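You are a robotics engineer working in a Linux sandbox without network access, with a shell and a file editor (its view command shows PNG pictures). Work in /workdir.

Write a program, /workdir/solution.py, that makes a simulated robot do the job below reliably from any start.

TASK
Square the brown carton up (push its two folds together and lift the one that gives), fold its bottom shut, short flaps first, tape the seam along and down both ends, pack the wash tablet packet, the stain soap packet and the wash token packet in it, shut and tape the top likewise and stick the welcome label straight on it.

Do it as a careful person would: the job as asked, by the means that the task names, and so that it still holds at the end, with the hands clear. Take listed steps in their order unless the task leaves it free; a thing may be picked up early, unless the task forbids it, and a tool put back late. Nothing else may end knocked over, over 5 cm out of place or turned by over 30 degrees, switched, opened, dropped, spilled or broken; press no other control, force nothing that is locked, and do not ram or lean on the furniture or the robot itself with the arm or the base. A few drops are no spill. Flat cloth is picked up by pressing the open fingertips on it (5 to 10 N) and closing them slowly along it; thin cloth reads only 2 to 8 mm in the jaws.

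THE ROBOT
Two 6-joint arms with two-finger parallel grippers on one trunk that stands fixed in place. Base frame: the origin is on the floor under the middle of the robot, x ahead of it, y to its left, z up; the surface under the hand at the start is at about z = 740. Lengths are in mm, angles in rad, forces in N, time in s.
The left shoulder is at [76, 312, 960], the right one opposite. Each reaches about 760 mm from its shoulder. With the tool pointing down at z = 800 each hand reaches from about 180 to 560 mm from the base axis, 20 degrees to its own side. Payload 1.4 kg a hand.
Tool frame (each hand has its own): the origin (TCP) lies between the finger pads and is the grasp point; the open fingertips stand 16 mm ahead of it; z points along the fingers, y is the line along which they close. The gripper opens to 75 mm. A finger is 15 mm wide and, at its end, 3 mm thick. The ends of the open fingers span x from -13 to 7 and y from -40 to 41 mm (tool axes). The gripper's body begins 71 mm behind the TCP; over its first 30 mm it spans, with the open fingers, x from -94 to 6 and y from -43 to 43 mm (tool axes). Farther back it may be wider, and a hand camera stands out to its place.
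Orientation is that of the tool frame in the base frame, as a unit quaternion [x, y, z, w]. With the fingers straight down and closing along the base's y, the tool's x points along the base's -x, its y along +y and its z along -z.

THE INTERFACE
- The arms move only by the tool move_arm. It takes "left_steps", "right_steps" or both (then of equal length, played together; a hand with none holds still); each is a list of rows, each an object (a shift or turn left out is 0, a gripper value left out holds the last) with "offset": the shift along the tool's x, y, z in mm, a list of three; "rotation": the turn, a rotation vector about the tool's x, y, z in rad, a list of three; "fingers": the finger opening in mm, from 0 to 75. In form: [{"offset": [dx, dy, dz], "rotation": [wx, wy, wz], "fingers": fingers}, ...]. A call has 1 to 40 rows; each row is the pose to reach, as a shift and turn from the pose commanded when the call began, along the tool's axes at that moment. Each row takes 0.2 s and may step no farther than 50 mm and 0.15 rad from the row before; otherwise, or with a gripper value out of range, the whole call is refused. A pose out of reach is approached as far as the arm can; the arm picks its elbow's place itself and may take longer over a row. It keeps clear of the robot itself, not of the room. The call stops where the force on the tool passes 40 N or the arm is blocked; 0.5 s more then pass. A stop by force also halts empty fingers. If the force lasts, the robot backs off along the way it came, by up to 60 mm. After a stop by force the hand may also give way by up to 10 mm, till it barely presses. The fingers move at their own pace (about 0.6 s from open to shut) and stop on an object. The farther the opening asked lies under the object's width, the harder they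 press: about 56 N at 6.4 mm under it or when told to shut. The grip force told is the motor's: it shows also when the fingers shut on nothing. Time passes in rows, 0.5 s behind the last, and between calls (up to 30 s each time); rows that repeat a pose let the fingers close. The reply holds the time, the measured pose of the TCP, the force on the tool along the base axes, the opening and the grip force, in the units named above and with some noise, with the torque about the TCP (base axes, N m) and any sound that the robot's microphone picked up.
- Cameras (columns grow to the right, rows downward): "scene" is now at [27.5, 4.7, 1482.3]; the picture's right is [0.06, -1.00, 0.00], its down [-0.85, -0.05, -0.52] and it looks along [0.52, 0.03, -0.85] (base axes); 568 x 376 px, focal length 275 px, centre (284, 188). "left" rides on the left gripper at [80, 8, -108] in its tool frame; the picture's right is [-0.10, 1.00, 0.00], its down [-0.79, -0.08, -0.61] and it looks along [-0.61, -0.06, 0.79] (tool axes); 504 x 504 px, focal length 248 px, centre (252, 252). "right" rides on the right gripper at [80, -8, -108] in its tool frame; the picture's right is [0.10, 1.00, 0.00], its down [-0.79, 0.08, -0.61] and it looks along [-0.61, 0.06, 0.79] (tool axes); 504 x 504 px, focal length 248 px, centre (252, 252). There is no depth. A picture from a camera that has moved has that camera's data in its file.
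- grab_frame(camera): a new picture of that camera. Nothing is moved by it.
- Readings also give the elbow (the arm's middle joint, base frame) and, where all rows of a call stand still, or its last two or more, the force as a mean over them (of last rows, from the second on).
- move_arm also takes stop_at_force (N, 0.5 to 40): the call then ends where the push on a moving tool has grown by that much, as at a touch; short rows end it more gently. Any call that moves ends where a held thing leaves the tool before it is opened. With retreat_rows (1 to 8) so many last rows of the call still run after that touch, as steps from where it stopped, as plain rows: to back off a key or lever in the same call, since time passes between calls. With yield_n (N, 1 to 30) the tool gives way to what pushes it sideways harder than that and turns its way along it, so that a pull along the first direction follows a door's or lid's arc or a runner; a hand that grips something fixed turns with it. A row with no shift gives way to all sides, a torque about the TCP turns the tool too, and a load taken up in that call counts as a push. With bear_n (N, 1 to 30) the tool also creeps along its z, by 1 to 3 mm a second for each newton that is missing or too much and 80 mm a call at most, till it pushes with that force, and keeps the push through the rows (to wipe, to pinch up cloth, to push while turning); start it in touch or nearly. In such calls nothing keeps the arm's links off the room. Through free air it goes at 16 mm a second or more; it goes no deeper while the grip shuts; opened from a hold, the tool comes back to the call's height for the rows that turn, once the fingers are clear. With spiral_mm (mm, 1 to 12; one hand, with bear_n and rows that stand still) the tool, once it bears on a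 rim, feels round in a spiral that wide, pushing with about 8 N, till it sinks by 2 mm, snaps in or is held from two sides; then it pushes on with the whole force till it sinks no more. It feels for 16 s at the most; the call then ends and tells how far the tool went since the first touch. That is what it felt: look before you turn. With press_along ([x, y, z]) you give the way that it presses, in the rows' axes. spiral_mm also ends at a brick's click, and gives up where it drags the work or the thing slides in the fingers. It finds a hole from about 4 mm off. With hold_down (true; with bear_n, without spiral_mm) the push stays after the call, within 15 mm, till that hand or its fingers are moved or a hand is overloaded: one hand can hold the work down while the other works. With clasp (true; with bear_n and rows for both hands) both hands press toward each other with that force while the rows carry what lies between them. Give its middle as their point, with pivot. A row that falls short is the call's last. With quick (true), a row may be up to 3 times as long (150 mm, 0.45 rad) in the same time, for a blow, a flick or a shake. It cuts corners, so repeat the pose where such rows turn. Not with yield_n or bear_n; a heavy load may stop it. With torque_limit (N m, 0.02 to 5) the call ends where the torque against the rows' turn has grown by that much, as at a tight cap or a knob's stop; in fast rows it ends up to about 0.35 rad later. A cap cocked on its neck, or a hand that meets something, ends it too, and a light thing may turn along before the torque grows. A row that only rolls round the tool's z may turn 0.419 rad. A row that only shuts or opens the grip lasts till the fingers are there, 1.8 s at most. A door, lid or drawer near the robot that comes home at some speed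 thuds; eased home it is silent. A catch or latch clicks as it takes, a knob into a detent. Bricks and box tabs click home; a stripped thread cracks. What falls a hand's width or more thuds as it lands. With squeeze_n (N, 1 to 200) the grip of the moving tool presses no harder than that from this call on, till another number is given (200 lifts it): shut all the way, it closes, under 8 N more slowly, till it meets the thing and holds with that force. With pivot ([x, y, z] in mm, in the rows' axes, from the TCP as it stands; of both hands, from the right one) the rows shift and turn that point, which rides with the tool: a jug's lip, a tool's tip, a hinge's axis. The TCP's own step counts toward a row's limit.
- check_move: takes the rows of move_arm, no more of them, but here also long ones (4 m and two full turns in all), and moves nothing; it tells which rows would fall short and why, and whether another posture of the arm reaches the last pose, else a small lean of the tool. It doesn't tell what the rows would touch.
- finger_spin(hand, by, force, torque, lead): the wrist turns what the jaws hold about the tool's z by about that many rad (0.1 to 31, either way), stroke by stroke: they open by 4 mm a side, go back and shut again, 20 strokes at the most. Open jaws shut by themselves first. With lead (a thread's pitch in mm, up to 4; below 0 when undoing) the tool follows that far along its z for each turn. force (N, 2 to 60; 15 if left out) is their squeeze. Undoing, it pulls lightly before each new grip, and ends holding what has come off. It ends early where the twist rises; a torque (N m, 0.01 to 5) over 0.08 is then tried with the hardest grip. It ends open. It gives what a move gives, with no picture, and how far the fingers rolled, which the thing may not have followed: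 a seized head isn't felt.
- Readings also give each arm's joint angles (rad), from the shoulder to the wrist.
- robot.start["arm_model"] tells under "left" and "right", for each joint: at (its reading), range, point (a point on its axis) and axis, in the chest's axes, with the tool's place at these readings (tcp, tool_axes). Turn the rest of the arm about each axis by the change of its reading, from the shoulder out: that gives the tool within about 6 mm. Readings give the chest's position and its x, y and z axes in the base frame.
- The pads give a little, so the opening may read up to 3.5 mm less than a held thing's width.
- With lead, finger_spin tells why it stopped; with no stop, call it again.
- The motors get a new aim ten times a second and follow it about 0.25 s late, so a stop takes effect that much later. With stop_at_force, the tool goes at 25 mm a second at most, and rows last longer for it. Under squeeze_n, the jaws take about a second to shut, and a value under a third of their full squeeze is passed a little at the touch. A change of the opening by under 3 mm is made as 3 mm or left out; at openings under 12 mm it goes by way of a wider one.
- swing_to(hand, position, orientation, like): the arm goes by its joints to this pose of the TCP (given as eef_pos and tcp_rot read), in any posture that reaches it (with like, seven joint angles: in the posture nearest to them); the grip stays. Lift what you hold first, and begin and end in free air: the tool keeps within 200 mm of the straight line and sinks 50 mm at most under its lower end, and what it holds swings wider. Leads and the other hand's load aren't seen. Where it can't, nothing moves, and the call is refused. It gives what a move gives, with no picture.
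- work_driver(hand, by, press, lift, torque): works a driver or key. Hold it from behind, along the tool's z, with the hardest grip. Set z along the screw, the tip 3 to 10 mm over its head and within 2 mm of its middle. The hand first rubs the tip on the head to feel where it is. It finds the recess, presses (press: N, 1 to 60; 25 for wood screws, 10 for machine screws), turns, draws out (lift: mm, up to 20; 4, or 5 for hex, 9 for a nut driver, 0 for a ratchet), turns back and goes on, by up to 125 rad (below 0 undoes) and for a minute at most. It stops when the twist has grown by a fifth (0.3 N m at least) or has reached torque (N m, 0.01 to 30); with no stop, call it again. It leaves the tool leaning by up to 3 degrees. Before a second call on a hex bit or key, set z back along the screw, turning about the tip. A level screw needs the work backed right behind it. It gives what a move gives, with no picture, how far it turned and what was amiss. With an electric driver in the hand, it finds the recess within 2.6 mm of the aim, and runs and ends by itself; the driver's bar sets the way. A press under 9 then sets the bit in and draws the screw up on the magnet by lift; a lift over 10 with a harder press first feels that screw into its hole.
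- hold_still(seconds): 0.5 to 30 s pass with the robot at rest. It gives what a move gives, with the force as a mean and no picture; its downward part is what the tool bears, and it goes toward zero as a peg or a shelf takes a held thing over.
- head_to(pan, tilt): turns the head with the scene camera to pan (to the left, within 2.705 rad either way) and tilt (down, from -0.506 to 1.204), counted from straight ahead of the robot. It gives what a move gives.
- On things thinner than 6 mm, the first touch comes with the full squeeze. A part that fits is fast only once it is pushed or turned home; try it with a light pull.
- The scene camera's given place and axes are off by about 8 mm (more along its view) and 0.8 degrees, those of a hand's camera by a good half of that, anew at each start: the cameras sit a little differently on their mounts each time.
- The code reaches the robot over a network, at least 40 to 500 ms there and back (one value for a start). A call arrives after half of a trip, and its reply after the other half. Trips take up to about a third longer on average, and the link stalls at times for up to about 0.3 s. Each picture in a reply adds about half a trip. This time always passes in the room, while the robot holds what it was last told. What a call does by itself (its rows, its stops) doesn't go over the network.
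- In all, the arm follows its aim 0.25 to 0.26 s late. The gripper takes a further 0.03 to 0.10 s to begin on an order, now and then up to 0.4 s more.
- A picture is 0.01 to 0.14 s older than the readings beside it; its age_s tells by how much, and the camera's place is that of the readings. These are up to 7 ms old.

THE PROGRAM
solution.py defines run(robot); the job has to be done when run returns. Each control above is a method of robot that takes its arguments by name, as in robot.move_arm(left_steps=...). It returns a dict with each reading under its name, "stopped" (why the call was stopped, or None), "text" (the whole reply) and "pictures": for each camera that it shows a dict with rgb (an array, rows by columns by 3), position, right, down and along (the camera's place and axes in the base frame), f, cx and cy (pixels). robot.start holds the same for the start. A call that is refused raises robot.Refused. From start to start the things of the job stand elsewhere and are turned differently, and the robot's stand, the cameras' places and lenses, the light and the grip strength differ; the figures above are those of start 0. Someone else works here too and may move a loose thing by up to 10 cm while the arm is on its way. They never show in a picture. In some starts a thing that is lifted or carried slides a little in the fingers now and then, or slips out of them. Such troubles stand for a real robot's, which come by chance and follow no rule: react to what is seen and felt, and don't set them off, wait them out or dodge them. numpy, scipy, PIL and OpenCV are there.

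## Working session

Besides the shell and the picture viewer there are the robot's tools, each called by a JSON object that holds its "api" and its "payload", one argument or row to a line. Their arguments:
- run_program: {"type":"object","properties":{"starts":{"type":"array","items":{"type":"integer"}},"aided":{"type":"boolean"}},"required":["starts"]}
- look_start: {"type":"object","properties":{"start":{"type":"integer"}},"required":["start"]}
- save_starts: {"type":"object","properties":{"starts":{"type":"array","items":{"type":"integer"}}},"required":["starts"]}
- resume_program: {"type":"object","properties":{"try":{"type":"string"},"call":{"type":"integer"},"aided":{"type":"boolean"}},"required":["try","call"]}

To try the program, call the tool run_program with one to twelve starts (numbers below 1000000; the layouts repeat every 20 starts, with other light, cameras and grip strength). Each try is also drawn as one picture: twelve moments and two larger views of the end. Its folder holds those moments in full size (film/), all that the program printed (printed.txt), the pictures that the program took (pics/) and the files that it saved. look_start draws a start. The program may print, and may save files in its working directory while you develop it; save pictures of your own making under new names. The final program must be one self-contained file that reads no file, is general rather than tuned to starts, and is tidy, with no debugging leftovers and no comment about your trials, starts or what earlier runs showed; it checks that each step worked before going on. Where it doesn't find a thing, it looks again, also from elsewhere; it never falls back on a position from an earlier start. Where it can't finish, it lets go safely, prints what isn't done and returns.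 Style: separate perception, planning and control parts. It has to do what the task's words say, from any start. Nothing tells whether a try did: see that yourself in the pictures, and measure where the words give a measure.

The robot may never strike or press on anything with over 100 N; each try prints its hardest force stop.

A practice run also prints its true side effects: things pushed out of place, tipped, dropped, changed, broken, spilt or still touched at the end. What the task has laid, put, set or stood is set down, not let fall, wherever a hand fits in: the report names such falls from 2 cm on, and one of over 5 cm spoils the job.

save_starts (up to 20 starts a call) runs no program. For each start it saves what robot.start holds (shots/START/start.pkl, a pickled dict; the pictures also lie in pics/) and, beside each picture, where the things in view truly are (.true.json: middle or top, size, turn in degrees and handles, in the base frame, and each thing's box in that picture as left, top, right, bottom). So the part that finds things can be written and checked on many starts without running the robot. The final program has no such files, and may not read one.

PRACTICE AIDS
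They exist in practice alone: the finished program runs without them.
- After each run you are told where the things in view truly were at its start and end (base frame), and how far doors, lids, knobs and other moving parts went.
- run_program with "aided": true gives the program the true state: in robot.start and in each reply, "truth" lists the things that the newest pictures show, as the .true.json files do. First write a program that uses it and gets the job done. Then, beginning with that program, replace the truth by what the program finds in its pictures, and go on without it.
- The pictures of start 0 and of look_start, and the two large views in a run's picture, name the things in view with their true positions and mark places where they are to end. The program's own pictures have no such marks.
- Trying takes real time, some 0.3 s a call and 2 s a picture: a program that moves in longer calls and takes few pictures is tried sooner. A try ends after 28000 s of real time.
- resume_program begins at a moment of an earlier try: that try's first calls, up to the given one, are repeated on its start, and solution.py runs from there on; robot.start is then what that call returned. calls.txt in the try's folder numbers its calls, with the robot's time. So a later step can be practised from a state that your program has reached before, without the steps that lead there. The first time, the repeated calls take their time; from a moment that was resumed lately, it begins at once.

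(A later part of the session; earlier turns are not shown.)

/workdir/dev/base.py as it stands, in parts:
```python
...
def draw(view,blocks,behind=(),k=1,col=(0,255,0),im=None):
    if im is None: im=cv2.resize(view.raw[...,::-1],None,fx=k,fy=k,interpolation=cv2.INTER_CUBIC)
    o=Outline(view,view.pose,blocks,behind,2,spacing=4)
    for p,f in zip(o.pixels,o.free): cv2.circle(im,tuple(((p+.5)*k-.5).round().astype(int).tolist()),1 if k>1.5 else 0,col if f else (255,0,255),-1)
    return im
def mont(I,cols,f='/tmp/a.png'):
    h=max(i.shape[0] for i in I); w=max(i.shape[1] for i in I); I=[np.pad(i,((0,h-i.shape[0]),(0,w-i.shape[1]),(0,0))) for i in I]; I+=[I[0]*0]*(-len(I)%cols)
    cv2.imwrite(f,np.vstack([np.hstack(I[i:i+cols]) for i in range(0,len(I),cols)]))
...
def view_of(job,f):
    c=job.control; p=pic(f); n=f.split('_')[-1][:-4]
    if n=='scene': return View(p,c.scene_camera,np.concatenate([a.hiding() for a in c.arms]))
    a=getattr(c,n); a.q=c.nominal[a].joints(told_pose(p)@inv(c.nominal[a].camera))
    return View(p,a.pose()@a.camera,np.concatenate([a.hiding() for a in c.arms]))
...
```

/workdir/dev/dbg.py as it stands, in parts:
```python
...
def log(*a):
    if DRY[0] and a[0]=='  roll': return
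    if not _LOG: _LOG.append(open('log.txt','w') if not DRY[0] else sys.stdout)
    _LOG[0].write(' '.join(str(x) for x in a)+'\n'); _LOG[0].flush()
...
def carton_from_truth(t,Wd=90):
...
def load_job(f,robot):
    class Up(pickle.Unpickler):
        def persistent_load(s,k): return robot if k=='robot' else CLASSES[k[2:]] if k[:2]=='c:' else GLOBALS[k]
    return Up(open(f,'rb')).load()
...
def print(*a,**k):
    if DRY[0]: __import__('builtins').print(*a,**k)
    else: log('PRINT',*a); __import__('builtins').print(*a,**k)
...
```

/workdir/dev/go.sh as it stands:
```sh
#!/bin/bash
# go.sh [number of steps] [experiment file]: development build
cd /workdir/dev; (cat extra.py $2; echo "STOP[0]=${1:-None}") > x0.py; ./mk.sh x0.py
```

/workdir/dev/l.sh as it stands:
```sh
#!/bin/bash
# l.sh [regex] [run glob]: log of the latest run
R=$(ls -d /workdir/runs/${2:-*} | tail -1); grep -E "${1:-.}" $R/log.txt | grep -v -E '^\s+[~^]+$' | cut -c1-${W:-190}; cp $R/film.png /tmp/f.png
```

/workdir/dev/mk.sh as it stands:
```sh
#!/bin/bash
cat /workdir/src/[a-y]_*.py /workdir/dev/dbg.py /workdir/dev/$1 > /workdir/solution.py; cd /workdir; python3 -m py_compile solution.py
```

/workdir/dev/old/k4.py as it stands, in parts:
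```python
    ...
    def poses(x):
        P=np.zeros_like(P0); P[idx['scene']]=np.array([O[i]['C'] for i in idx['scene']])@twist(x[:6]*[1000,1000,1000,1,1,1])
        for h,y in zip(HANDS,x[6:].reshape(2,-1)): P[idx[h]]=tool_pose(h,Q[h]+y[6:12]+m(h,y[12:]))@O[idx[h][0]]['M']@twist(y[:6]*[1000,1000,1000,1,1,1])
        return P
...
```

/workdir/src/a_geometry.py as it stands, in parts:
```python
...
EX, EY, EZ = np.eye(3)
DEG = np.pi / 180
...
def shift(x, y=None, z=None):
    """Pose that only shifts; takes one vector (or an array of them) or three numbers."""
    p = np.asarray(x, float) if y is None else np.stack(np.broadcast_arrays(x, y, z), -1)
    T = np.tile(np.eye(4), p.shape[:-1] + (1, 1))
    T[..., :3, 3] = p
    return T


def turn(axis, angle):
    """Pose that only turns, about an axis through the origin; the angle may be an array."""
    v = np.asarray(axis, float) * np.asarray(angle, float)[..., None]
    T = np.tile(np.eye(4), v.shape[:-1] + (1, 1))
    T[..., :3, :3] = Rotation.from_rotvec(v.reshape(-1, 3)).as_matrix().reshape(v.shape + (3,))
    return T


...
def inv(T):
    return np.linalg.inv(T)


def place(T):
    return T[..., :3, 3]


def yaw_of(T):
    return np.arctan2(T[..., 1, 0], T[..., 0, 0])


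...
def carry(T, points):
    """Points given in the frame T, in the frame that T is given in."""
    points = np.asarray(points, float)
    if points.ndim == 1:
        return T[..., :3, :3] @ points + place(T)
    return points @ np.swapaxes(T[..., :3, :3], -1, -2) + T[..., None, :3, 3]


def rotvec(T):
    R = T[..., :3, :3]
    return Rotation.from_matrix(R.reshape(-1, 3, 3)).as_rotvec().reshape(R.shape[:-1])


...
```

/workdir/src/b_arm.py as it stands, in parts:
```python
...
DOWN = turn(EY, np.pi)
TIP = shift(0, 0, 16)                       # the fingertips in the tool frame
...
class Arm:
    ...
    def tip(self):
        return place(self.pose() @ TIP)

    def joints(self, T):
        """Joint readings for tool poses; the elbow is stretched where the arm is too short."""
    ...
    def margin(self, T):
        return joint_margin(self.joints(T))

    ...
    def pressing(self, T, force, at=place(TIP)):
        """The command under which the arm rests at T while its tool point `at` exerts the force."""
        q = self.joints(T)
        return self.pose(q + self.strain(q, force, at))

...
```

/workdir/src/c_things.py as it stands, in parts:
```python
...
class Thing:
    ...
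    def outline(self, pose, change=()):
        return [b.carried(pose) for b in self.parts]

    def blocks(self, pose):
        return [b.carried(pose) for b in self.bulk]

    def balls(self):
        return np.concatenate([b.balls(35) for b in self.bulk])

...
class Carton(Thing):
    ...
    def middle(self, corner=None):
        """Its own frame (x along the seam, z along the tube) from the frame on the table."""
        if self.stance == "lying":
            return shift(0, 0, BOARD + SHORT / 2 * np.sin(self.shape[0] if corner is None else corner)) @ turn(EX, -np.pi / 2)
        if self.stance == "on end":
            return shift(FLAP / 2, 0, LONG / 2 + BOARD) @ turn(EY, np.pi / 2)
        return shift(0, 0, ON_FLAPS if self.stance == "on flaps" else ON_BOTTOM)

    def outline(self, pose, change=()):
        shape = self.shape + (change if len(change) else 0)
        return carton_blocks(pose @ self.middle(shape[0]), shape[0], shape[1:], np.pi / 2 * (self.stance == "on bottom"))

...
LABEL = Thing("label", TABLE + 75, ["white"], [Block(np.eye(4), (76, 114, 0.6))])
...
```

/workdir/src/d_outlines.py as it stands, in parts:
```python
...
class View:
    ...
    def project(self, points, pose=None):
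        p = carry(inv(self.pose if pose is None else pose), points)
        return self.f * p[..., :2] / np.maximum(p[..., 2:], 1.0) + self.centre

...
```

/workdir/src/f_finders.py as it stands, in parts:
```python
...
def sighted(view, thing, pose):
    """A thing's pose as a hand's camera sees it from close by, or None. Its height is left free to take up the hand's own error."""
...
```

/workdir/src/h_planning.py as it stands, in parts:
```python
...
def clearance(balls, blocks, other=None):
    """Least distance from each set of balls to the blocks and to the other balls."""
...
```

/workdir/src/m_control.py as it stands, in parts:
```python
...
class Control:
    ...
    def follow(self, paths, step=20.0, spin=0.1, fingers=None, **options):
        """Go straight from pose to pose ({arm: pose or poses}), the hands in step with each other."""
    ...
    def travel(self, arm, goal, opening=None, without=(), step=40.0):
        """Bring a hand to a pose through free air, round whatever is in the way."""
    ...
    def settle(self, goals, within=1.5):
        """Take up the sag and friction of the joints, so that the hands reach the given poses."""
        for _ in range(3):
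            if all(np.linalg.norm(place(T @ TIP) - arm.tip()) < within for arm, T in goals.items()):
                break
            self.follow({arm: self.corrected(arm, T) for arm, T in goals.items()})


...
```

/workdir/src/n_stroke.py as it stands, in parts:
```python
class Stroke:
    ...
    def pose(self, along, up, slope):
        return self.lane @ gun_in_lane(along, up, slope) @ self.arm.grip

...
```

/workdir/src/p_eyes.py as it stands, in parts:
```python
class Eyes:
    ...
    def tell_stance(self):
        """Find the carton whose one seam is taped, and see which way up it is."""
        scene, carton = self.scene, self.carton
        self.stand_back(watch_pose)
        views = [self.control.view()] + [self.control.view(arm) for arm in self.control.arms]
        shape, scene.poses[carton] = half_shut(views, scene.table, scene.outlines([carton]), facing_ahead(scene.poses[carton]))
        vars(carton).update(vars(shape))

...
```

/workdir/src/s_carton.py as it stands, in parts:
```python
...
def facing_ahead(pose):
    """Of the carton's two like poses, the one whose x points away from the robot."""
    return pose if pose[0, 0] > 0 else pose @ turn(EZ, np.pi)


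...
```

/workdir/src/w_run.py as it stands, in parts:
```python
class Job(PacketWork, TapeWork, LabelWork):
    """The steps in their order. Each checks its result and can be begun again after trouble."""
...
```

```bash
cd /workdir/dev; cat > x1.py <<'E'
def _once(s):
    s.eyes.tell_stance(); c=s.control; carton=s.carton
    W=facing_ahead(s.scene.poses[carton])@carton.middle()
    def hand(arm,tilt,first,apart,up=0,toward=0):
        slant=turn(EY,-toward*DEG)@turn(EX,arm.side*tilt*DEG)@turn(EY,toward*DEG)
        return W@shift(0,arm.side*(78+apart),10+up)@slant@turn(EY,first*DEG)@turn(EX,-arm.side*np.pi/2)@DOWN@inv(TIP)
    def bz():
        T=carton_from_truth(c.robot.truth)[0]; return None if T is None else (place(T).round(),round(np.degrees(np.arccos(abs(T[2,2])))))
    for tilt,tw,force in ((12,None,9),(17,None,9),(20,None,9),(24,None,9),(28,None,9),(32,None,9),(38,None,9),(24,0,9),(24,0,5),(32,0,9)):
        pick={}
        for arm in s.arms:
            best=max((min(arm.margin(hand(arm,tilt,f,0,0,t)),.3)-2*(clearance(arm.balls(arm.joints(hand(arm,tilt,f,30,0,t))),s.scene.blocks())<5)-.01*np.abs(arm.joints(hand(arm,tilt,f,0,0,t))-arm.q).sum(),f,t) for f in range(-180,180,30) for t in ((-90,-60,-30,0,30,60,90) if tw is None else (tw,)))
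            if best[0]<-.03: best=max((min(arm.margin(hand(arm,24,f,0,0,t)),.3)-2*(clearance(arm.balls(arm.joints(hand(arm,24,f,30,0,t))),s.scene.blocks())<5),f,t) for f in range(-180,180,30) for t in (-30,0,30)); pick[arm]=(24,)+best[1:]
            else: pick[arm]=(tilt,)+best[1:]
        H=lambda apart,up=0:{a:hand(a,pick[a][0],pick[a][1],apart,up,pick[a][2]) for a in s.arms}
        N={a:-a.side*W[:3,1] for a in s.arms}
        sq=lambda up:{a:a.pressing(T,force*N[a]) for a,T in H(0,up).items()}
        try:
            for a,T in H(30).items(): c.travel(a,T,0)
            c.settle(H(26),3); c.follow(H(0),8); c.follow(sq(0),4); z0=[a.tip() for a in s.arms]; c.follow(sq(-15),5); z1=[a.tip() for a in s.arms]
            c.follow(sq(20),7)
            log('TRY F',force,list(pick.values()),'lead',*[(inv(a.pose())[:3,:3]@N[a]*100).round() for a in s.arms],'sank',*[(b-z).round() for b,z in zip(z1,z0)],'box',bz())
            c.follow(sq(0),10); c.follow(H(0),6); c.follow(H(30),10)
        except Trouble as e: log('TRY',e); c.follow(H(30),10)
Job.turn_over=_once
E
./go.sh 7 x1.py
```

```text
(no output)
```

{"api": "resume_program", "payload": {
  "try": "099_start20",
  "call": 407,
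  "aided": true
}}

```text
start 20: the program ran to its end; ended at 964 s after 106 calls; force stops 0; side effects: none; picture: runs/104_start20/film.png
truly, at the start (base frame, mm): brown carton middle [422.0, -38.0, 742.0], turned 7.0 degrees; wash tablet packet middle [613.0, 256.0, 758.0], turned -152.0 degrees; brown carton inside top [427.0, -82.0, 818.0], turned 7.0 degrees; stain soap packet middle [381.0, 224.0, 755.0], turned -80.0 degrees; wash token packet middle [487.0, 267.0, 755.0], turned -64.0 degrees; welcome label middle [566.0, -255.0, 815.0], turned -84.0 degrees; brown carton left bottom flap middle [396.0, -126.0, 748.0], turned to 0.0 degrees (shut 90.0, open 0.0); brown carton left wall middle [387.0, -42.0, 748.0], turned to 2.0 degrees (shut 90.0, open 0.0); brown carton front bottom flap middle [432.0, -126.0, 742.0], turned to 0.0 degrees (shut 90.0, open 0.0); brown carton left top flap middle [377.0, 42.0, 748.0], turned to 0.0 degrees (shut 90.0, open 0.0); brown carton front top flap middle [412.0, 50.0, 742.0], turned to 0.0 degrees (shut 90.0, open 0.0); brown carton back bottom flap middle [581.0, -109.0, 751.0], turned to 0.0 degrees (shut 90.0, open 0.0); brown carton back wall middle [571.0, -21.0, 751.0], turned to 178.0 degrees (shut 90.0, open 0.0); label feeder middle [592.0, -252.0, 777.0], turned -84.0 degrees; brown carton back top flap middle [560.0, 67.0, 751.0], turned to 0.0 degrees (shut 90.0, open 0.0); brown carton right top flap middle [596.0, 67.0, 744.0], turned to -0.0 degrees (shut 90.0, open 0.0)
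truly, at the end (base frame, mm): brown carton middle [355.0, -40.0, 866.0], turned -18.0 degrees; wash tablet packet middle [477.0, 404.0, 758.0], turned -153.0 degrees; brown carton inside top [379.0, 33.0, 911.0], turned -18.0 degrees; stain soap packet middle [358.0, 360.0, 755.0], turned -81.0 degrees; wash token packet middle [500.0, 282.0, 755.0], turned -50.0 degrees; welcome label middle [566.0, -255.0, 815.0], turned -84.0 degrees; brown carton back wall middle [409.0, 104.0, 866.0], turned to 92.6 degrees (shut 90.0, open 0.0); brown carton front bottom flap middle [367.0, -4.0, 917.0], turned to 90.0 degrees (shut 90.0, open 0.0); brown carton back bottom flap middle [397.0, 67.0, 917.0], turned to 90.1 degrees (shut 90.0, open 0.0); brown carton front top flap middle [355.0, -40.0, 778.0], turned to -0.1 degrees (shut 90.0, open 0.0); brown carton back top flap middle [409.0, 103.0, 778.0], turned to 0.8 degrees (shut 90.0, open 0.0); brown carton left bottom flap middle [311.0, 53.0, 910.0], turned to 94.4 degrees (shut 90.0, open 0.0); brown carton right wall middle [488.0, -3.0, 866.0], turned to 87.4 degrees (shut 90.0, open 0.0); brown carton left wall middle [276.0, 67.0, 866.0], turned to 87.4 degrees (shut 90.0, open 0.0); brown carton right top flap middle [488.0, -3.0, 782.0], turned to -0.0 degrees (shut 90.0, open 0.0); brown carton left top flap middle [276.0, 67.0, 782.0], turned to 1.2 degrees (shut 90.0, open 0.0)
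truly, parts that move: brown carton left bottom flap turns from 90 (shut) to 0 (open) degrees: 0 at the start, 0 to 94.6 on the way, 94.4 at the end; brown carton left wall turns from 90 (shut) to 0 (open) degrees: 2 at the start, 2 to 87.4 on the way, 87.4 at the end; brown carton front bottom flap turns from 90 (shut) to 0 (open) degrees: 0 at the start, 0 to 90.3 on the way, 90 at the end; brown carton left top flap turns from 90 (shut) to 0 (open) degrees: 0 at the start, 0 to 1.3 on the way, 1.2 at the end; brown carton front top flap turns from 90 (shut) to 0 (open) degrees: 0 at the start, -1 to 0.7 on the way, -0.1 at the end; brown carton back bottom flap turns from 90 (shut) to 0 (open) degrees: 0 at the start, 0 to 90.4 on the way, 90.1 at the end; brown carton back wall turns from 90 (shut) to 0 (open) degrees: 178 at the start, 92.6 to 178 on the way, 92.6 at the end; brown carton back top flap turns from 90 (shut) to 0 (open) degrees: 0 at the start, 0 to 2 on the way, 0.8 at the end
```

```bash
cd /workdir/dev; W=230 ./l.sh "TRY|FAIL|RAISE|HALT"
```

```text
TRY F 9 [(12, 150, 30), (12, -90, 0)] lead [ 1. 21. 98.] [-21.   0.  98.] sank [ 6.  1. -2.] [ 6.  2. -1.] box (array([387.,  32., 884.]), 1)
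TRY F 9 [(17, 120, 30), (17, -90, 0)] lead [15. 25. 96.] [-30.  -0.  96.] sank [ 5.  2. -1.] [ 5.  3. -1.] box (array([383.,  32., 881.]), 3)
TRY F 9 [(20, 90, 30), (20, -90, 0)] lead [30. 17. 94.] [-34.   0.  94.] sank [  2.   0. -13.] [  1.   0. -11.] box (array([384.,  31., 866.]), 0)
TRY F 9 [(24, 60, 30), (24, -90, 0)] lead [41. -0. 91.] [-41.   1.  91.] sank [  2.   0. -12.] [  1.   0. -14.] box (array([385.,  31., 866.]), 0)
TRY F 9 [(28, 30, 30), (28, -90, 0)] lead [ 41. -24.  88.] [-48.   1.  88.] sank [  2.  -0. -11.] [  2.  -0. -13.] box (array([385.,  31., 866.]), 0)
TRY F 9 [(32, 0, 30), (32, -90, 0)] lead [ 27. -46.  84.] [-53.   1.  85.] sank [  1.   0. -12.] [  0.  -0. -13.] box (array([386.,  30., 866.]), 0)
TRY F 9 [(38, 0, 30), (38, -90, 0)] lead [ 30. -54.  78.] [-62.   2.  79.] sank [  3.  -1. -10.] [  2.   0. -12.] box (array([384.,  32., 890.]), 13)
TRY F 9 [(24, 120, 0), (24, -90, 0)] lead [36. 21. 91.] [-40.   1.  91.] sank [  1.   0. -11.] [  2.  -0. -12.] box (array([382.,  32., 866.]), 0)
TRY F 5 [(24, 120, 0), (24, -90, 0)] lead [36. 21. 91.] [-41.   1.  91.] sank [  1.   0. -12.] [  0.   1. -14.] box (array([382.,  32., 866.]), 0)
TRY F 9 [(32, 90, 0), (32, -90, 0)] lead [54.  1. 84.] [-54.   1.  84.] sank [  1.   0. -12.] [  0.   0. -14.] box (array([382.,  32., 866.]), 0)
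```

```bash
cd /workdir/dev; W=150 ./l.sh "." 099_start19 | awk '/STEP peel_label/{f=1} f' | grep -v "^      box" | head -42; ls ../runs/099_start19/pics | grep png | tail -42 | tr '\n' ' '; grep -n "def mont" -A8 base.py; cat mont.py
```

```text
STEP peel_label 
   #912 t1780 r [ 392 -199  830] lag [1 1 1] F [ 1 -1  2] w 34.0 m0.35
SEE #914 label 1.65 [ 469 -215 -100] err [-21.   -3.8   0.2]
   #915 t1783 r [ 387 -201  830] lag [ 0 -1  1] F [ 1 -1  0] w 34.0 m0.32
   #917 t1784 r [ 374 -203  830] lag [ 0  0 -2] F [ 1  1 -1] w 34.0 m0.29
   #918 t1785 r [ 375 -202  835] lag [ 0  0 -2] F [ 1  0 -2] w 34.0 m0.28
   #919 t1787 r [ 416 -208  821] lag [0 1 2] F [-1 -1  1] w 34.0 m0.32
   #921 t1789 r [ 417 -212  820] lag [1 2 2] F [0 1 2] w 34.0 m0.30
   #922 t1790 r [ 418 -213  819] lag [1 1 2] F [0 0 1] w 6.0 m0.28
   #923 t1791 r [ 417 -213  817] lag [0 1 0] F [0 0 0] w 0.0 m0.29
   #924 t1796 r [ 397 -210  957] lag [ 0 -1 -2] F [-1 -3 -1] w 0.0 m0.46
RAISE the label has stayed on its feeder peel_label:2676 < stick_label:2653 < step:2989 < attempt:2747 < run:2994 < <module>:74 < _run_code:88 < _run_
PRINT Trouble (stick the label on): the label has stayed on its feeder.
STEP recover
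   #926 t1800 r [ 298 -303 1004] lag [ 0 -1 -3] F [ 0  0 -1] w 0.0 m0.28
   #927 t1804 l [ 296  300 1006] lag [ 0 -1 -3] F [ 0  0 -2] w 0.0 m0.29
SEE #930 carton 1.89 [ 401   59 -170] [89 83 93 83 90] err [-15.3  -2.2   0.6] z792 W87 BT=90 FT=90 LT=92
STEP peel_label 
   #932 t1813 r [ 388 -200  830] lag [1 1 1] F [-1  0  2] w 34.0 m0.33
SEE #934 label 1.68 [ 469 -215 -100] err [-20.7  -3.7   0.2]
   #935 t1815 r [ 388 -200  830] lag [1 1 1] F [1 0 0] w 34.0 m0.33
   #937 t1817 r [ 374 -205  829] lag [ 0 -1 -3] F [1 1 0] w 34.0 m0.28
   #938 t1818 r [ 376 -203  837] lag [ 1 -2 -1] F [ 1  1 -4] w 34.0 m0.29
   #939 t1819 r [ 375 -202  835] lag [ 0 -2 -1] F [ 1  0 -2] w 34.0 m0.30
   #940 t1821 r [ 416 -210  820] lag [-1 -1  1] F [-2  0  3] w 34.0 m0.31
   #942 t1823 r [ 418 -212  819] lag [0 1 1] F [ 1  1 -3] w 34.0 m0.30
   #943 t1824 r [ 416 -212  818] lag [-1  0  0] F [-2  0  2] w 34.0 m0.31
   #944 t1825 r [ 418 -213  820] lag [ 0 -1  1] F [-1 -2 -2] w 34.0 m0.30
   #945 t1826 r [ 418 -212  819] lag [0 0 0] F [0 0 0] w 6.0 m0.30
   #946 t1828 r [ 418 -212  819] lag [0 0 0] F [0 0 0] w 0.0 m0.30
   #947 t1832 r [ 397 -210  956] lag [-1 -1 -3] F [ 0 -1 -1] w 0.0 m0.45
RAISE the label has stayed on its feeder peel_label:2676 < stick_label:2653 < step:2989 < attempt:2747 < run:2994 < <module>:74 < _run_code:88 < _run_
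PRINT Trouble (stick the label on): the label has stayed on its feeder.
STEP recover
   #949 t1836 r [ 299 -302 1005] lag [ 1  0 -2] F [-1  0 -2] w 0.0 m0.29
SEE #952 carton 1.89 [ 401   59 -170] [89 84 93 82 90] err [-15.4  -2.    0.5] z792 W87 BT=90 FT=90 LT=92
STEP peel_label 
   #954 t1845 r [ 389 -202  829] lag [ 1 -1  0] F [0 0 1] w 34.0 m0.32
SEE #956 label 1.67 [ 469 -215 -100] err [-20.5  -3.7   0.3]
   #957 t1848 r [ 389 -202  828] lag [ 1 -1  0] F [0 0 0] w 34.0 m0.32
   #959 t1849 r [ 374 -204  832] lag [ 1 -1 -2] F [ 1  0 -1] w 34.0 m0.28
   #960 t1850 r [ 374 -204  834] lag [-1 -3 -3] F [-1 -1 -3] w 34.0 m0.28
894_left.png 895_right.png 899_scene.png 900_left.png 901_right.png 910_scene.png 911_left.png 912_right.png 916_scene.png 917_left.png 918_right.png 926_scene.png 927_left.png 928_right.png 932_scene.png 933_left.png 934_right.png 943_scene.png 944_left.png 945_right.png 948_scene.png 949_right.png 951_right.png 955_right.png 960_right.png 963_scene.png 964_left.png 965_right.png 966_scene.png 968_scene.png 969_right.png 971_right.png 976_right.png 983_right.png 985_scene.png 986_left.png 987_right.png 988_scene.png 990_scene.png 991_right.png 993_right.png 998_right.png 8:def mont(I,cols,f='/tmp/a.png'):
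9-    h=max(i.shape[0] for i in I); w=max(i.shape[1] for i in I); I=[np.pad(i,((0,h-i.shape[0]),(0,w-i.shape[1]),(0,0))) for i in I]; I+=[I[0]*0]*(-len(I)%cols)
10-    cv2.imwrite(f,np.vstack([np.hstack(I[i:i+cols]) for i in range(0,len(I),cols)]))
11-def survey_data(st):
12-    d=pickle.load(open(sorted(glob.glob(f'/workdir/runs/*_start{st}/data.pkl'))[-1],'rb')); arms=[Arm('left'),Arm('right')]
13-    for a in arms: a.camera=d['mount'][a.name]
14-    d['truth']={**tdict(__import__('lay').truth(st).values()),**d['truth']}
15-    return d,arms
16-def views_of(d,arms,cam=np.eye(4)):
import sys
from PIL import Image, ImageDraw
# usage: mont.py out cols scale files...   (hand pictures are turned upright by 180 deg)
out,cols,sc=sys.argv[1],int(sys.argv[2]),float(sys.argv[3]); fs=sys.argv[4:]
ims=[]
for f in fs:
    im=Image.open(f).convert('RGB')
    if im.size[0]==im.size[1]: im=im.rotate(180)
    im=im.resize((int(im.size[0]*sc),int(im.size[1]*sc)),Image.LANCZOS); ImageDraw.Draw(im).text((3,3),f.split('/')[-1],fill=(255,255,0)); ims.append(im)
w=max(i.size[0] for i in ims);h=max(i.size[1] for i in ims)
W=Image.new('RGB',(w*cols,h*((len(ims)+cols-1)//cols)))
for k,i in enumerate(ims): W.paste(i,((k%cols)*w,(k//cols)*h))
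W.save(out)
```

```bash
cd /workdir/dev; P=../runs/099_start19/pics; Q=../runs/099_start21/pics; ls $Q | grep png | tail -22 | tr '\n' ' '; python3 mont.py /tmp/a.png 3 1 $P/949_right.png $P/951_right.png $P/955_right.png $P/960_right.png $P/948_scene.png
```

```text
751_left.png 752_right.png 756_scene.png 757_left.png 758_right.png 767_scene.png 768_left.png 769_right.png 772_scene.png 773_right.png 775_right.png 779_right.png 786_right.png 789_scene.png 790_right.png 803_scene.png 804_left.png 805_right.png 814_scene.png 815_left.png 816_right.png 820_scene.png 
```

View /tmp/a.png

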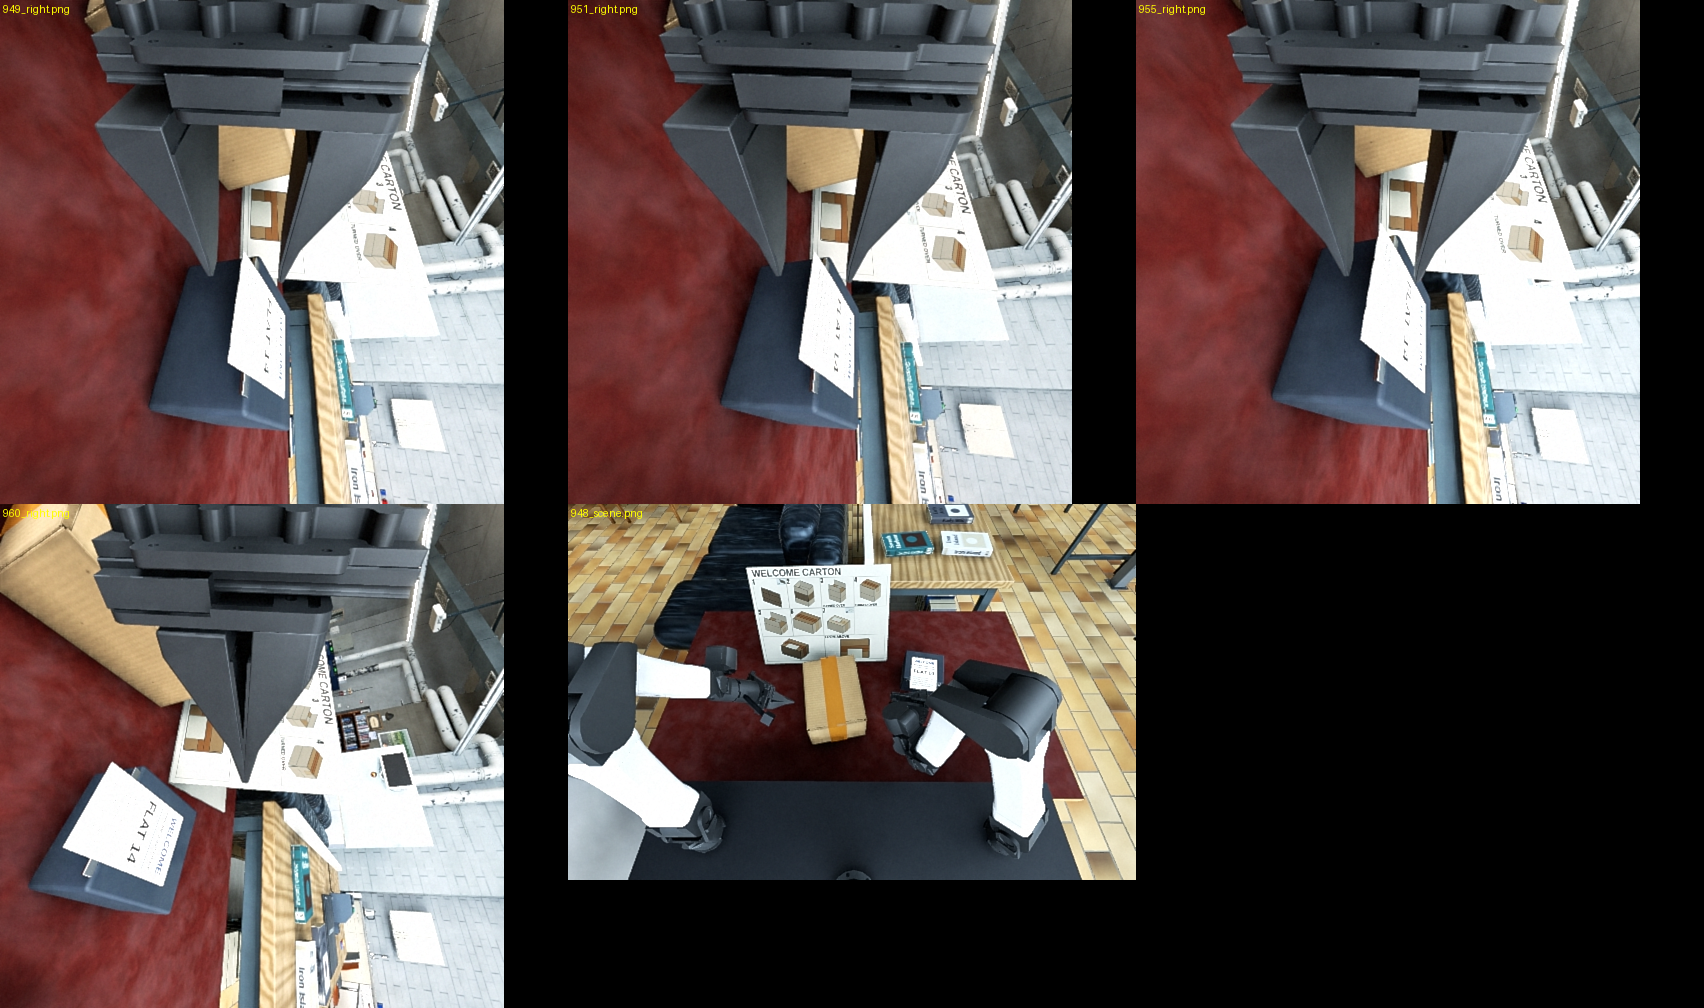

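```bash
cd /workdir/dev; cat ../src/e_calibration.py; cat base.py | sed -n '1,7p;17,60p'; cat ../src/d_outlines.py | sed -n '1,181p'
```

```text
# ======================================================================================================================
# Perception: calibrating arms and cameras against each other
# ======================================================================================================================

ARM_DOUBT = np.r_[12, 8, 5, 0.01, 0.012, 0.002, 0.02, 0.03, 0.04, 0.07, 0.04, 0.07, 4, 4, 4, 0.008, 0.008, 0.008]
SCENE_DOUBT = np.r_[8, 8, 12, 0.015, 0.015, 0.015]


def told_pose(picture):
    return frame(picture["position"], np.array(picture["along"], float), np.array(picture["right"], float))


def adjusted(arm, errors):
    """The arm with other numbers for its base, its joints' zeros and its camera."""
    arm = copy.copy(arm)
    arm.base, arm.zero, arm.camera = arm.base @ twist(errors[:6]), arm.zero + errors[6:12], arm.camera @ twist(errors[12:])
    return arm


def features(view):
    """Rays (camera frame) and descriptors of the distinctive spots of a picture, leaving out the robot."""
    grey = cv2.cvtColor(view.raw, cv2.COLOR_RGB2GRAY)
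    spots, words = cv2.SIFT_create(1500, contrastThreshold=0.02, enable_precise_upscale=True).detectAndCompute(
        grey, np.uint8(~view.hidden))
    if len(spots) < 2:
        return np.zeros((2, 3)), np.zeros((2, 128))
    return view.rays(np.array([s.pt for s in spots])), np.sqrt(words / words.sum(1, keepdims=True))


def shared_spots(views):
    """For every spot that two views have in common: the two views' numbers and the two rays."""
    found, rows = [features(view) for view in views], []
    for i, j in itertools.combinations(range(len(views)), 2):
        if np.linalg.norm(place(views[i].pose) - place(views[j].pose)) > 50:
            alike = found[i][1] @ found[j][1].T
            second, first = np.sqrt(np.maximum(2 - 2 * np.partition(alike, -2, 1)[:, -2:], 0)).T
            mate = alike.argmax(1)
            for k in np.flatnonzero((first < 0.75 * second) & (alike.argmax(0)[mate] == np.arange(len(mate)))):
                rows.append((i, j, found[i][0][k], found[j][0][mate[k]]))
    return [np.array(column) for column in zip(*rows)]


def calibrate(scene_views, hand_views, postures):
    """Errors of the scene camera and of each arm that make the rays to all shared spots meet.

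    `hand_views` and `postures` are lists by arm. Also returns the share of the spots that agree with the result.
    """
    arms = list(hand_views)
    views = scene_views + [view for arm in arms for view in hand_views[arm]]
    i, j, ray_i, ray_j = shared_spots(views)
    doubt = np.r_[SCENE_DOUBT, ARM_DOUBT, ARM_DOUBT]

    def misses(x):
        trial = [adjusted(arm, errors) for arm, errors in zip(arms, np.reshape(x[6:], (2, -1)))]
        poses = np.concatenate([[view.pose @ twist(x[:6]) for view in scene_views]]
                               + [new.pose(np.array(postures[arm])) @ new.camera for arm, new in zip(arms, trial)])
        a, b = np.einsum("nij,nj->ni", poses[i, :3, :3], ray_i), np.einsum("nij,nj->ni", poses[j, :3, :3], ray_j)
        between = unit(place(poses[j]) - place(poses[i]))
        skew = np.sum(np.cross(between, unit(a)) * unit(b), 1)
        lever = np.hypot(np.linalg.norm(np.cross(between, unit(a)), axis=1), np.linalg.norm(np.cross(between, unit(b)), axis=1))
        return views[-1].f * skew / lever

    x = np.zeros(len(doubt))
    for scale in (25, 15, 10, 6, 4, 2.5, 1.5, 1, 0.7, 0.5, 0.5, 0.5, 0.5):
        miss = misses(x * doubt)
        J = np.array([(misses((x + dx) * doubt) - miss) / 1e-3 for dx in 1e-3 * np.eye(len(x))]).T
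        weight = 0.05 / (scale ** 2 + miss ** 2)
        x = x - np.linalg.solve(J.T * weight @ J + np.eye(len(x)), J.T @ (weight * miss) + x)
    x = x * doubt
    return twist(x[:6]), dict(zip(arms, np.reshape(x[6:], (2, -1)))), np.mean(np.abs(miss) < 1.5)


import glob,sys,pickle
exec(''.join(open(f).read() for f in sorted(glob.glob('/workdir/src/[a-y]_*.py')))+open('/workdir/dev/dbg.py').read()); DRY[0]=True
def draw(view,blocks,behind=(),k=1,col=(0,255,0),im=None):
    if im is None: im=cv2.resize(view.raw[...,::-1],None,fx=k,fy=k,interpolation=cv2.INTER_CUBIC)
    o=Outline(view,view.pose,blocks,behind,2,spacing=4)
    for p,f in zip(o.pixels,o.free): cv2.circle(im,tuple(((p+.5)*k-.5).round().astype(int).tolist()),1 if k>1.5 else 0,col if f else (255,0,255),-1)
    return im
    V={'scene':[],'left':[],'right':[]}
    for s in d['shots']:
        for a in arms: a.q=s['q'][a.name]
        a=[a for a in arms if a.name==s['cam']]
        V[s['cam']].append(View(s['pic'],a[0].pose()@a[0].camera if a else told_pose(s['pic'])@cam,np.concatenate([a.hiding() for a in arms])))
    return V
def true_blocks(t):
    T,W,_=carton_from_truth(t)
    return carton_blocks(T,W*DEG)+[Block(true_pose(v),v['size'],n) for n,v in t.items() if 'packet' in n]
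import json
def pic(f):
    d=json.load(open(f.replace('.png','.json'))); d=d.get('camera',d) if isinstance(d.get('camera'),dict) else d
    return dict(d,rgb=cv2.imread(f)[...,::-1])
def view_of(job,f):
    c=job.control; p=pic(f); n=f.split('_')[-1][:-4]
    if n=='scene': return View(p,c.scene_camera,np.concatenate([a.hiding() for a in c.arms]))
    a=getattr(c,n); a.q=c.nominal[a].joints(told_pose(p)@inv(c.nominal[a].camera))
    return View(p,a.pose()@a.camera,np.concatenate([a.hiding() for a in c.arms]))
def ck_views(f):
    """job and the last views (scene, hands) taken with the arms as they stand at a checkpoint"""
    job=load_job(f,None)[0]; d=os.path.dirname(f); n=int(f.rsplit('_',1)[1][:-4]); c=job.control
    F=sorted(glob.glob(d+'/pics/*.png'),key=lambda s:int(os.path.basename(s).split('_')[0]))
    calls=[int(l.split()[0]) for l in open(d+'/calls.txt') if 'grab_frame' in l]; calls=calls[-len(F):]
    F=[p for p,k in zip(F[-len(calls):],calls) if k<=n]; i=max(k for k,p in enumerate(F) if 'scene' in p)
    V=[view_of(job,p) for p in F[i:][::-1]][::-1]
    return job,V
# ======================================================================================================================
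# Perception: fitting outlines to pictures
# ======================================================================================================================


def tone(rgb):
    """Brightness, redness and yellowness on scales that light and shade only shift."""
    r, g, b = np.moveaxis(np.log(rgb + 12), -1, 0)
    return np.stack([0.2 * (r + g + b), r - g, g - b], -1)


class View:
    """A picture, the pose of its camera (x right, y down, z along) and the robot's parts that may hide things."""

    def __init__(self, picture, pose, hiding):
        self.pose = pose
        self.hiding = hiding[np.linalg.norm(hiding[:, :3] - place(pose), axis=1) > hiding[:, 3] + 25]
        self.f, self.centre = picture["f"], np.array([picture["cx"], picture["cy"]]) - 0.5
        self.raw = np.ascontiguousarray(picture["rgb"], np.uint8)
        self.rgb = cv2.GaussianBlur(self.raw.astype(np.float32), (0, 0), 0.7)
        self.size = np.array(self.rgb.shape[1::-1])

    def put(self, pose):
        """Correct the camera's pose."""
        self.hiding, self.pose = carry_balls(pose @ inv(self.pose), self.hiding), pose

    def project(self, points, pose=None):
        p = carry(inv(self.pose if pose is None else pose), points)
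        return self.f * p[..., :2] / np.maximum(p[..., 2:], 1.0) + self.centre

    def rays(self, pixels):
        pixels = np.asarray(pixels, float)
        return np.concatenate([(pixels - self.centre) / self.f, np.ones_like(pixels[..., :1])], -1)

    def on_level(self, pixels, z):
        """Where the rays through pixels meet a level plane."""
        rays = self.rays(pixels) @ self.pose[:3, :3].T
        return place(self.pose) + rays * (z - self.pose[2, 3]) / np.minimum(rays[..., 2:], -1e-3)

    def tones(self):
        return tone(self.rgb)

    def hidden(self):
        """Mask of the pixels that the robot may cover."""
        mask = np.zeros(self.size[::-1], np.uint8)
        p = carry(inv(self.pose), self.hiding[:, :3])
        for pixel, ball, radius in zip(self.project(self.hiding[:, :3]), p, self.hiding[:, 3]):
            if ball[2] > radius and np.abs(pixel).max() < 2000:
                size = self.f * radius / ball[2] * (np.linalg.norm(ball) / ball[2]) ** 0.5
                cv2.circle(mask, pixel.round().astype(int).tolist(), int(size), 1, -1)
        return mask > 0

    def sample(self, image, pixels):
        uv = np.asarray(pixels, np.float32).reshape(len(pixels), -1, 2)
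        found = cv2.remap(np.asarray(image, np.float32), uv[..., 0], uv[..., 1], cv2.INTER_LINEAR, borderMode=cv2.BORDER_REPLICATE)
        return found.reshape(np.shape(pixels)[:-1] + image.shape[2:])

    def shows(self, points, blocks=(), pose=None, border=4):
        """Which points lie in the picture, hidden neither by the robot nor by the blocks."""
        pose = self.pose if pose is None else pose
        uv, eye = self.project(points, pose), place(pose)
        seen = ((uv > border) & (uv < self.size - border)).all(-1) & ((points - eye) @ pose[:3, 2] > 20)
        reach = np.linalg.norm(points - eye, axis=-1)
        balls = carry(pose @ inv(self.pose), self.hiding[:, :3]) - eye
        depth = unit(points - eye) @ balls.T
        seen &= ~(((balls ** 2).sum(1) - depth ** 2 < self.hiding[:, 3] ** 2) & (depth > 0) & (depth < reach[:, None])).any(1)
        return seen & ~pierced(blocks, eye, points, 1 - 1.0 / reach)


def pierced(blocks, eye, points, until):
    """Which of the rays from the eye toward the points enter a block before the fraction `until` of their way."""
    hit = np.zeros(len(points), bool)
    for block in blocks:
        start, way = carry(inv(block.pose), eye), (points - eye) @ block.pose[:3, :3] + 1e-9
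        half = np.maximum(block.half - 0.1, 0.05)
        a, b = (-half - start) / way, (half - start) / way
        enter, leave = np.minimum(a, b).max(1), np.maximum(a, b).min(1)
        hit |= (enter < leave) & (enter < until) & (leave > 0)
    return hit


def rim_points(block, eye, spacing):
    """Points on the edges that outline a block as seen from the eye, and the ways of those edges, in its own frame."""
    eye, points, ways = carry(inv(block.pose), eye), [], []
    for a in range(3):
        b, c = (a + 1) % 3, (a + 2) % 3
        count = int(2 * block.half[a] / spacing)
        for s, t in itertools.product((-1, 1), repeat=2):
            if count and (s * eye[b] > block.half[b]) != (t * eye[c] > block.half[c]):
                p = np.zeros((count, 3))
                p[:, a] = (np.arange(count) + 0.5 - count / 2) * 2 * block.half[a] / count
                p[:, b], p[:, c] = s * block.half[b], t * block.half[c]
                points.append(p)
                ways.append(np.tile(np.eye(3)[a], (count, 1)))
    return (np.concatenate(points), np.concatenate(ways)) if points else (np.zeros((0, 3)),) * 2


class Outline:
    """Sample points on the visible edges of blocks in one view, and how edge-like the picture is across each."""

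    def __init__(self, view, pose, blocks, behind, reach, spacing=6.0):
        self.view, eye = view, place(pose)
        rims = [rim_points(b, eye, max(4.0, spacing * np.linalg.norm(place(b.pose) - eye) / view.f)) for b in blocks]
        self.owner = np.concatenate([np.full(len(p), i) for i, (p, _) in enumerate(rims)])
        local, ways = (np.concatenate(part) for part in zip(*rims))
        self.local = local / np.array([b.half for b in blocks])[self.owner]
        poses = np.array([b.pose for b in blocks])[self.owner]
        points, ways = self.points(blocks), np.einsum("nij,nj->ni", poses[:, :3, :3], ways)
        out = unit(np.cross(points - eye, ways))
        out *= np.sign(np.sum(out * (points - place(poses)), 1))[:, None]
        keep = view.shows(points, list(blocks) + list(behind) + ROBOT_BLOCKS[:1], pose)
        self.owner, self.local, points, ways, out = (a[keep] for a in (self.owner, self.local, points, ways, out))
        self.pixels = view.project(points, pose)
        along = unit(view.project(points + ways, pose) - self.pixels + 1e-9)
        self.normals = along[:, ::-1] * [1, -1]
        self.normals *= np.sign(np.sum(self.normals * (view.project(points + out, pose) - self.pixels), 1))[:, None]
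        self.free = ~pierced(blocks, eye, points + 5 * out, 1.6)
        self.at = self.likely = np.zeros((0, 2 * reach + 1))
        if keep.any():
            steps = np.arange(-reach - 2, reach + 3)[:, None] * self.normals[:, None]
            rgb = np.mean([view.sample(view.rgb, (self.pixels + k * along)[:, None] + steps) for k in (-1.5, 0, 1.5)], 0)
            slope = np.linalg.norm(rgb[:, 2:] - rgb[:, :-2], axis=-1)
            before, here, after = slope[:, :-2], slope[:, 1:-1], slope[:, 2:]
            peak = (here >= before) & (here > after) & (here > 4)
            self.at = np.arange(-reach, reach + 1) + peak * (after - before) / (2 * np.maximum(2 * here - before - after, 1e-6))
            inner, outer = tone(rgb[:, :-4]), tone(rgb[:, 4:])
            contrast = np.sum((inner - outer) ** 2, -1)
            self.likely = peak * contrast / (contrast + 0.2 ** 2)

    def points(self, blocks):
        poses, halves = np.array([b.pose for b in blocks])[self.owner], np.array([b.half for b in blocks])[self.owner]
        return np.einsum("nij,nj->ni", poses[:, :3, :3], self.local * halves) + place(poses)

    def offsets(self, blocks, pose):
        """How far the samples move across their edges when blocks and camera take other poses."""
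        return np.sum((self.view.project(self.points(blocks), pose) - self.pixels) * self.normals, 1)


def fit_outline(views, model, spread, start=None, behind=(), rounds=4, tries=400):
    """Find the numbers x for which the edges of model(x) = (blocks, camera poses) lie on edges in the views.

    x is expected within `spread` of zero. Returns x, its information matrix and the share of the outline that was found.
    """
    spread = np.asarray(spread, float)
    x = np.zeros(len(spread)) if start is None else start / spread
    rng = np.random.default_rng(0)
    for n in range(rounds):
        searching = n == 0 and tries > 0
        reach = 40 if searching else 12 if n == 1 else 6
        blocks, poses = model(x * spread)
        outlines = [Outline(v, T, blocks, behind, reach) for v, T in zip(views, poses)]
        likely, at = np.concatenate([o.likely for o in outlines]), np.concatenate([o.at for o in outlines])
        if len(at) < 8:
            return x * spread, np.diag(spread ** -2), 0.0
        weight = np.where(np.concatenate([o.free for o in outlines]), 1.0, 0.35)
        J = []
        for dx in 0.01 * np.eye(len(x)):
            blocks, poses = model((x + dx) * spread)
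            J.append(100 * np.concatenate([o.offsets(blocks, T) for o, T in zip(outlines, poses)]))
        J = np.array(J).T
        best = np.argsort(-likely, 1)[:, :7 if searching else 3]
        likely, at = np.take_along_axis(likely, best, 1), np.take_along_axis(at, best, 1)
        steps = np.r_[np.zeros((1, len(x))), rng.normal(size=(tries if searching else 0, len(x))) - x]
        for blur in (6, 4, 3, 2, 1.5, 1) if searching else (3, 2, 1.2, 0.8, 0.8)[max(0, n - 1):]:
            for _ in range(3):
                miss = at - (steps @ J.T)[..., None]
                match = likely * np.exp(-0.5 * (miss / blur) ** 2)
                share = match / (match.sum(-1, keepdims=True) + 0.15) * weight[:, None] / (4 * blur ** 2)
                H = (J.T * share.sum(-1)[:, None, :]) @ J + np.eye(len(x))
                pull = (share * miss).sum(-1) @ J - (x + steps)
                steps = steps + np.linalg.solve(H, pull[..., None])[..., 0]
            score = match.max(-1) @ weight - ((x + steps) ** 2).sum(1)
            order = np.argsort(-score)[:max(1, len(steps) // 3)]
            steps, H, match = steps[order], H[order], match[order]
        x = x + steps[0]
    found = np.sum((match[0].max(-1) > 0.15) & (weight == 1)) / max(8, np.sum(weight == 1))
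    return x * spread, H[0] / np.outer(spread, spread), found
```

```bash
cd /workdir/dev; cat > t_cal.py <<'E'
from base import *
np.set_printoptions(precision=1,linewidth=200)
for run in sorted(glob.glob('/workdir/runs/09[89]_start*')):
    F=glob.glob(run+'/ck_1-find*')
    if not F: continue
    J=load_job(F[0],None)[0]; print(run[-11:],'scene',place(J.control.scene_camera))
    for a in J.arms:
        n=J.control.nominal[a]; e=inv(n.camera)@a.camera; b=inv(n.base)@a.base
        print('   ',a.name[0],'base',place(b),rotvec(b)/DEG,'zero',a.zero/DEG,'cam',place(e),rotvec(e)/DEG)
    os.system(f"grep -E '^SEE #4[0-9] ' {run}/log.txt | grep -o -E 'err \[[^]]*\]' | tr '\n' ' '; echo")
J=load_job(glob.glob('/workdir/runs/099_start19/ck_shift_shut_911*')[0],None)[0]; I=[]; L=J.scene.poses[LABEL]; P='/workdir/runs/099_start19/pics/'
for f in ('951_right.png','955_right.png','960_right.png'):
    v=view_of(J,P+f); s=sighted(v,LABEL,L); print(f,place(L),None if s is None else (place(s),yaw_of(s)/DEG),'tip',J.right.tip())
    im=draw(v,LABEL.outline(L),col=(0,0,255))
    if s is not None: L=s; im=draw(v,LABEL.outline(s),im=im)
    for p in v.project(carry(J.right.pose(),[(x,y*(17 if '960' not in f else 0),16) for x in (-7,7) for y in (-1,1)])): cv2.circle(im,tuple(p.round().astype(int).tolist()),2,(0,255,255),-1)
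    I.append(cv2.resize(im[60:330,150:480] if '960' not in f else im[60:330,174:504],None,fx=2,fy=2))
mont(I,3)
E
python3 t_cal.py
```

```text
err [-8.7 -6.2 -0.3] err [-17.4  -4.   -1.1] err [-18.7  -3.3   1.2] err [-12.9  -3.3  -0.1] err [-12.4   0.3  -0.6] err [-15.6  -3.2  -1.5] err [-14.4  -1.9  -1. ] 
err [ 2.9 -8.8 -0.7] err [-6.6 -7.4  0.1] err [-8.5 -1.2 -0.3] err [-1.9 -2.5 -0.6] err [ 2.6 -1.5 -1.5] err [0.3 0.  0.3] err [-0.4 -2.8 -0.6] 
err [-6.3  1.   0.2] err [-8.6  0.2  1.4] err [-5.6  0.2  0.2] err [-7.9 -0.7  0.3] err [-10.3   1.8   1.7] err [-11.1  -0.8   0.7] err [-9.   0.9  0.9] 
err [ 5.  -5.1 -0.4] err [-2.4 -3.2 -0. ] err [ 5.6 -9.8 -2.4] err [ 3.5 -4.4 -0.3] err [ 4.6 -4.4 -0.8] err [ 5.3 -4.  -0.1] err [ 3.9 -4.2 -0.7] 
err [-9.2 -8.4 -0.1] err [-17.5  -4.5  -1. ] err [-17.5  -4.6   0.5] err [-13.4  -4.1  -0. ] err [-13.1   0.   -0.6] err [-16.1  -4.2  -0.5] err [-15.   -2.9  -0.2] 
err [ 1.6 -9.7 -0.1] err [-7.9 -4.4 -1.4] err [-6.8 -1.9 -0.7] err [-1.4 -5.5 -0.7] err [ 2.2 -6.7 -0.5] err [ 2.3 -3.  -1.4] err [ 3.  -4.2 -1. ] 
err [ 3.4 -8.4 -0.7] err [-6.4 -8.1 -0.1] err [-5.7 -0.7 -0. ] err [-1.6 -2.6 -0.6] err [ 2.9 -0.6 -1.3] err [0.4 0.8 0.6] err [-0.1 -2.4 -0.7] 
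098_start19 scene [  16.3   -0.8 1462.9]
    l base [-6.1 -0.5 -7.7] [ 0.2 -1.   0. ] zero [ 0.   0.4 -0.5  2.9 -0.8 -4.3] cam [ 5.4  3.4 -4.6] [-0.2  0.5  0.2]
    r base [-6.8 -0.8 -8.8] [-0.4 -1.3 -0. ] zero [-0.4  0.   0.4  2.8 -0.3 -1.5] cam [-2.8 -2.2  9.5] [-0.2 -0.1  0. ]
098_start21 scene [   5.5   -4.4 1473.5]
    l base [-5.6 -1.9 -2.3] [ 0.5 -1.3 -0. ] zero [ 0.6  0.5 -0.  -1.2  0.7  0.6] cam [-2.3  0.6  8.1] [-0.2 -0.1 -0. ]
    r base [-2.5 -1.5 -6.9] [ 0.3 -1.9 -0. ] zero [ 0.2  1.2  0.3  0.2  1.8 -1.4] cam [-1.4 -3.6  9.9] [-0.2  0.   0.1]
098_start22 scene [  20.6    1.7 1468.1]
    l base [-7.9  1.8 -4.5] [-0.2 -0.5 -0. ] zero [ 0.5  0.4 -0.1  0.2  2.5  1.7] cam [ 1.9  2.1 -6. ] [-0.2 -0.3 -0.3]
    r base [ 8.  -3.3 -5. ] [-0.2 -0.9 -0. ] zero [-0.3  0.5  0.3  2.8 -2.4 -0.7] cam [-0.9  5.6  9.6] [-0.6  0.1  0.1]
099_start18 scene [  22.7   -4.3 1475.2]
    l base [-3.1 -1.5 -0.7] [ 0.2 -0.8 -0. ] zero [ 0.4  0.4  0.3 -1.7  0.5  0.5] cam [  0.2  -4.2 -12.7] [-0.3  0.1  0. ]
    r base [-4.7  1.4 -0.8] [ 0.2 -0.4  0. ] zero [ 0.   0.7  0.1 -1.5  1.7 -1.5] cam [-2.1  1.2 -1.1] [-0.4 -0.2 -0.1]
099_start19 scene [  15.9   -0.4 1462.2]
    l base [-6.9  0.2 -7.2] [ 0.1 -1.1 -0. ] zero [ 0.2  0.6 -0.4  2.8 -0.7 -4.1] cam [ 5.5  3.5 -3.5] [-0.   0.4  0.2]
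    r base [-5.3 -1.9 -9.4] [-0.3 -1.2 -0. ] zero [-0.3 -0.1  0.5  2.8 -0.4 -1.5] cam [-2.7 -1.7  9.1] [-0.3 -0.1 -0. ]
099_start20 scene [  16.5  -12.5 1484.8]
    l base [-1.3 -1.1  4.4] [ 0.5 -0.2 -0. ] zero [ 0.1  0.5  0.5 -1.8 -1.2  1.1] cam [ 0.2 -2.7  3.7] [ 0.1 -0.  -0. ]
    r base [12.5 -0.8 -5.6] [0.5 0.2 0. ] zero [ 0.4 -0.2  0.1  3.9  3.3 -1. ] cam [0.3 1.4 3.7] [0.1 0.1 0. ]
099_start21 scene [   5.3   -5.4 1473.4]
    l base [-5.5 -2.1 -2. ] [ 0.5 -1.3 -0. ] zero [ 0.6  0.6  0.  -1.3  0.8  0.6] cam [-1.9  1.   7.6] [-0.2 -0.2 -0.1]
    r base [-2.7 -1.6 -6.5] [ 0.4 -1.9 -0. ] zero [ 0.1  1.   0.5  0.1  1.8 -1.5] cam [-0.7 -3.4 10.8] [-0.1  0.   0. ]
951_right.png [ 472.5 -215.5  815. ] (array([ 459.4, -215.9,  820. ]), np.float64(-100.00190995185697)) tip [ 387.5 -199.8  830.8]
955_right.png [ 459.4 -215.9  820. ] (array([ 459.1, -218.7,  820.4]), np.float64(-100.07288752306083)) tip [ 416.  -207.1  821.5]
960_right.png [ 459.1 -218.7  820.4] (array([ 465.9, -215.9,  820.9]), np.float64(-100.07911033684839)) tip [ 398.1 -208.1  958.4]/workdir/dev/t_cal.py:10: SyntaxWarning: invalid escape sequence '\['
  os.system(f"grep -E '^SEE #4[0-9] ' {run}/log.txt | grep -o -E 'err \[[^]]*\]' | tr '\n' ' '; echo")
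```

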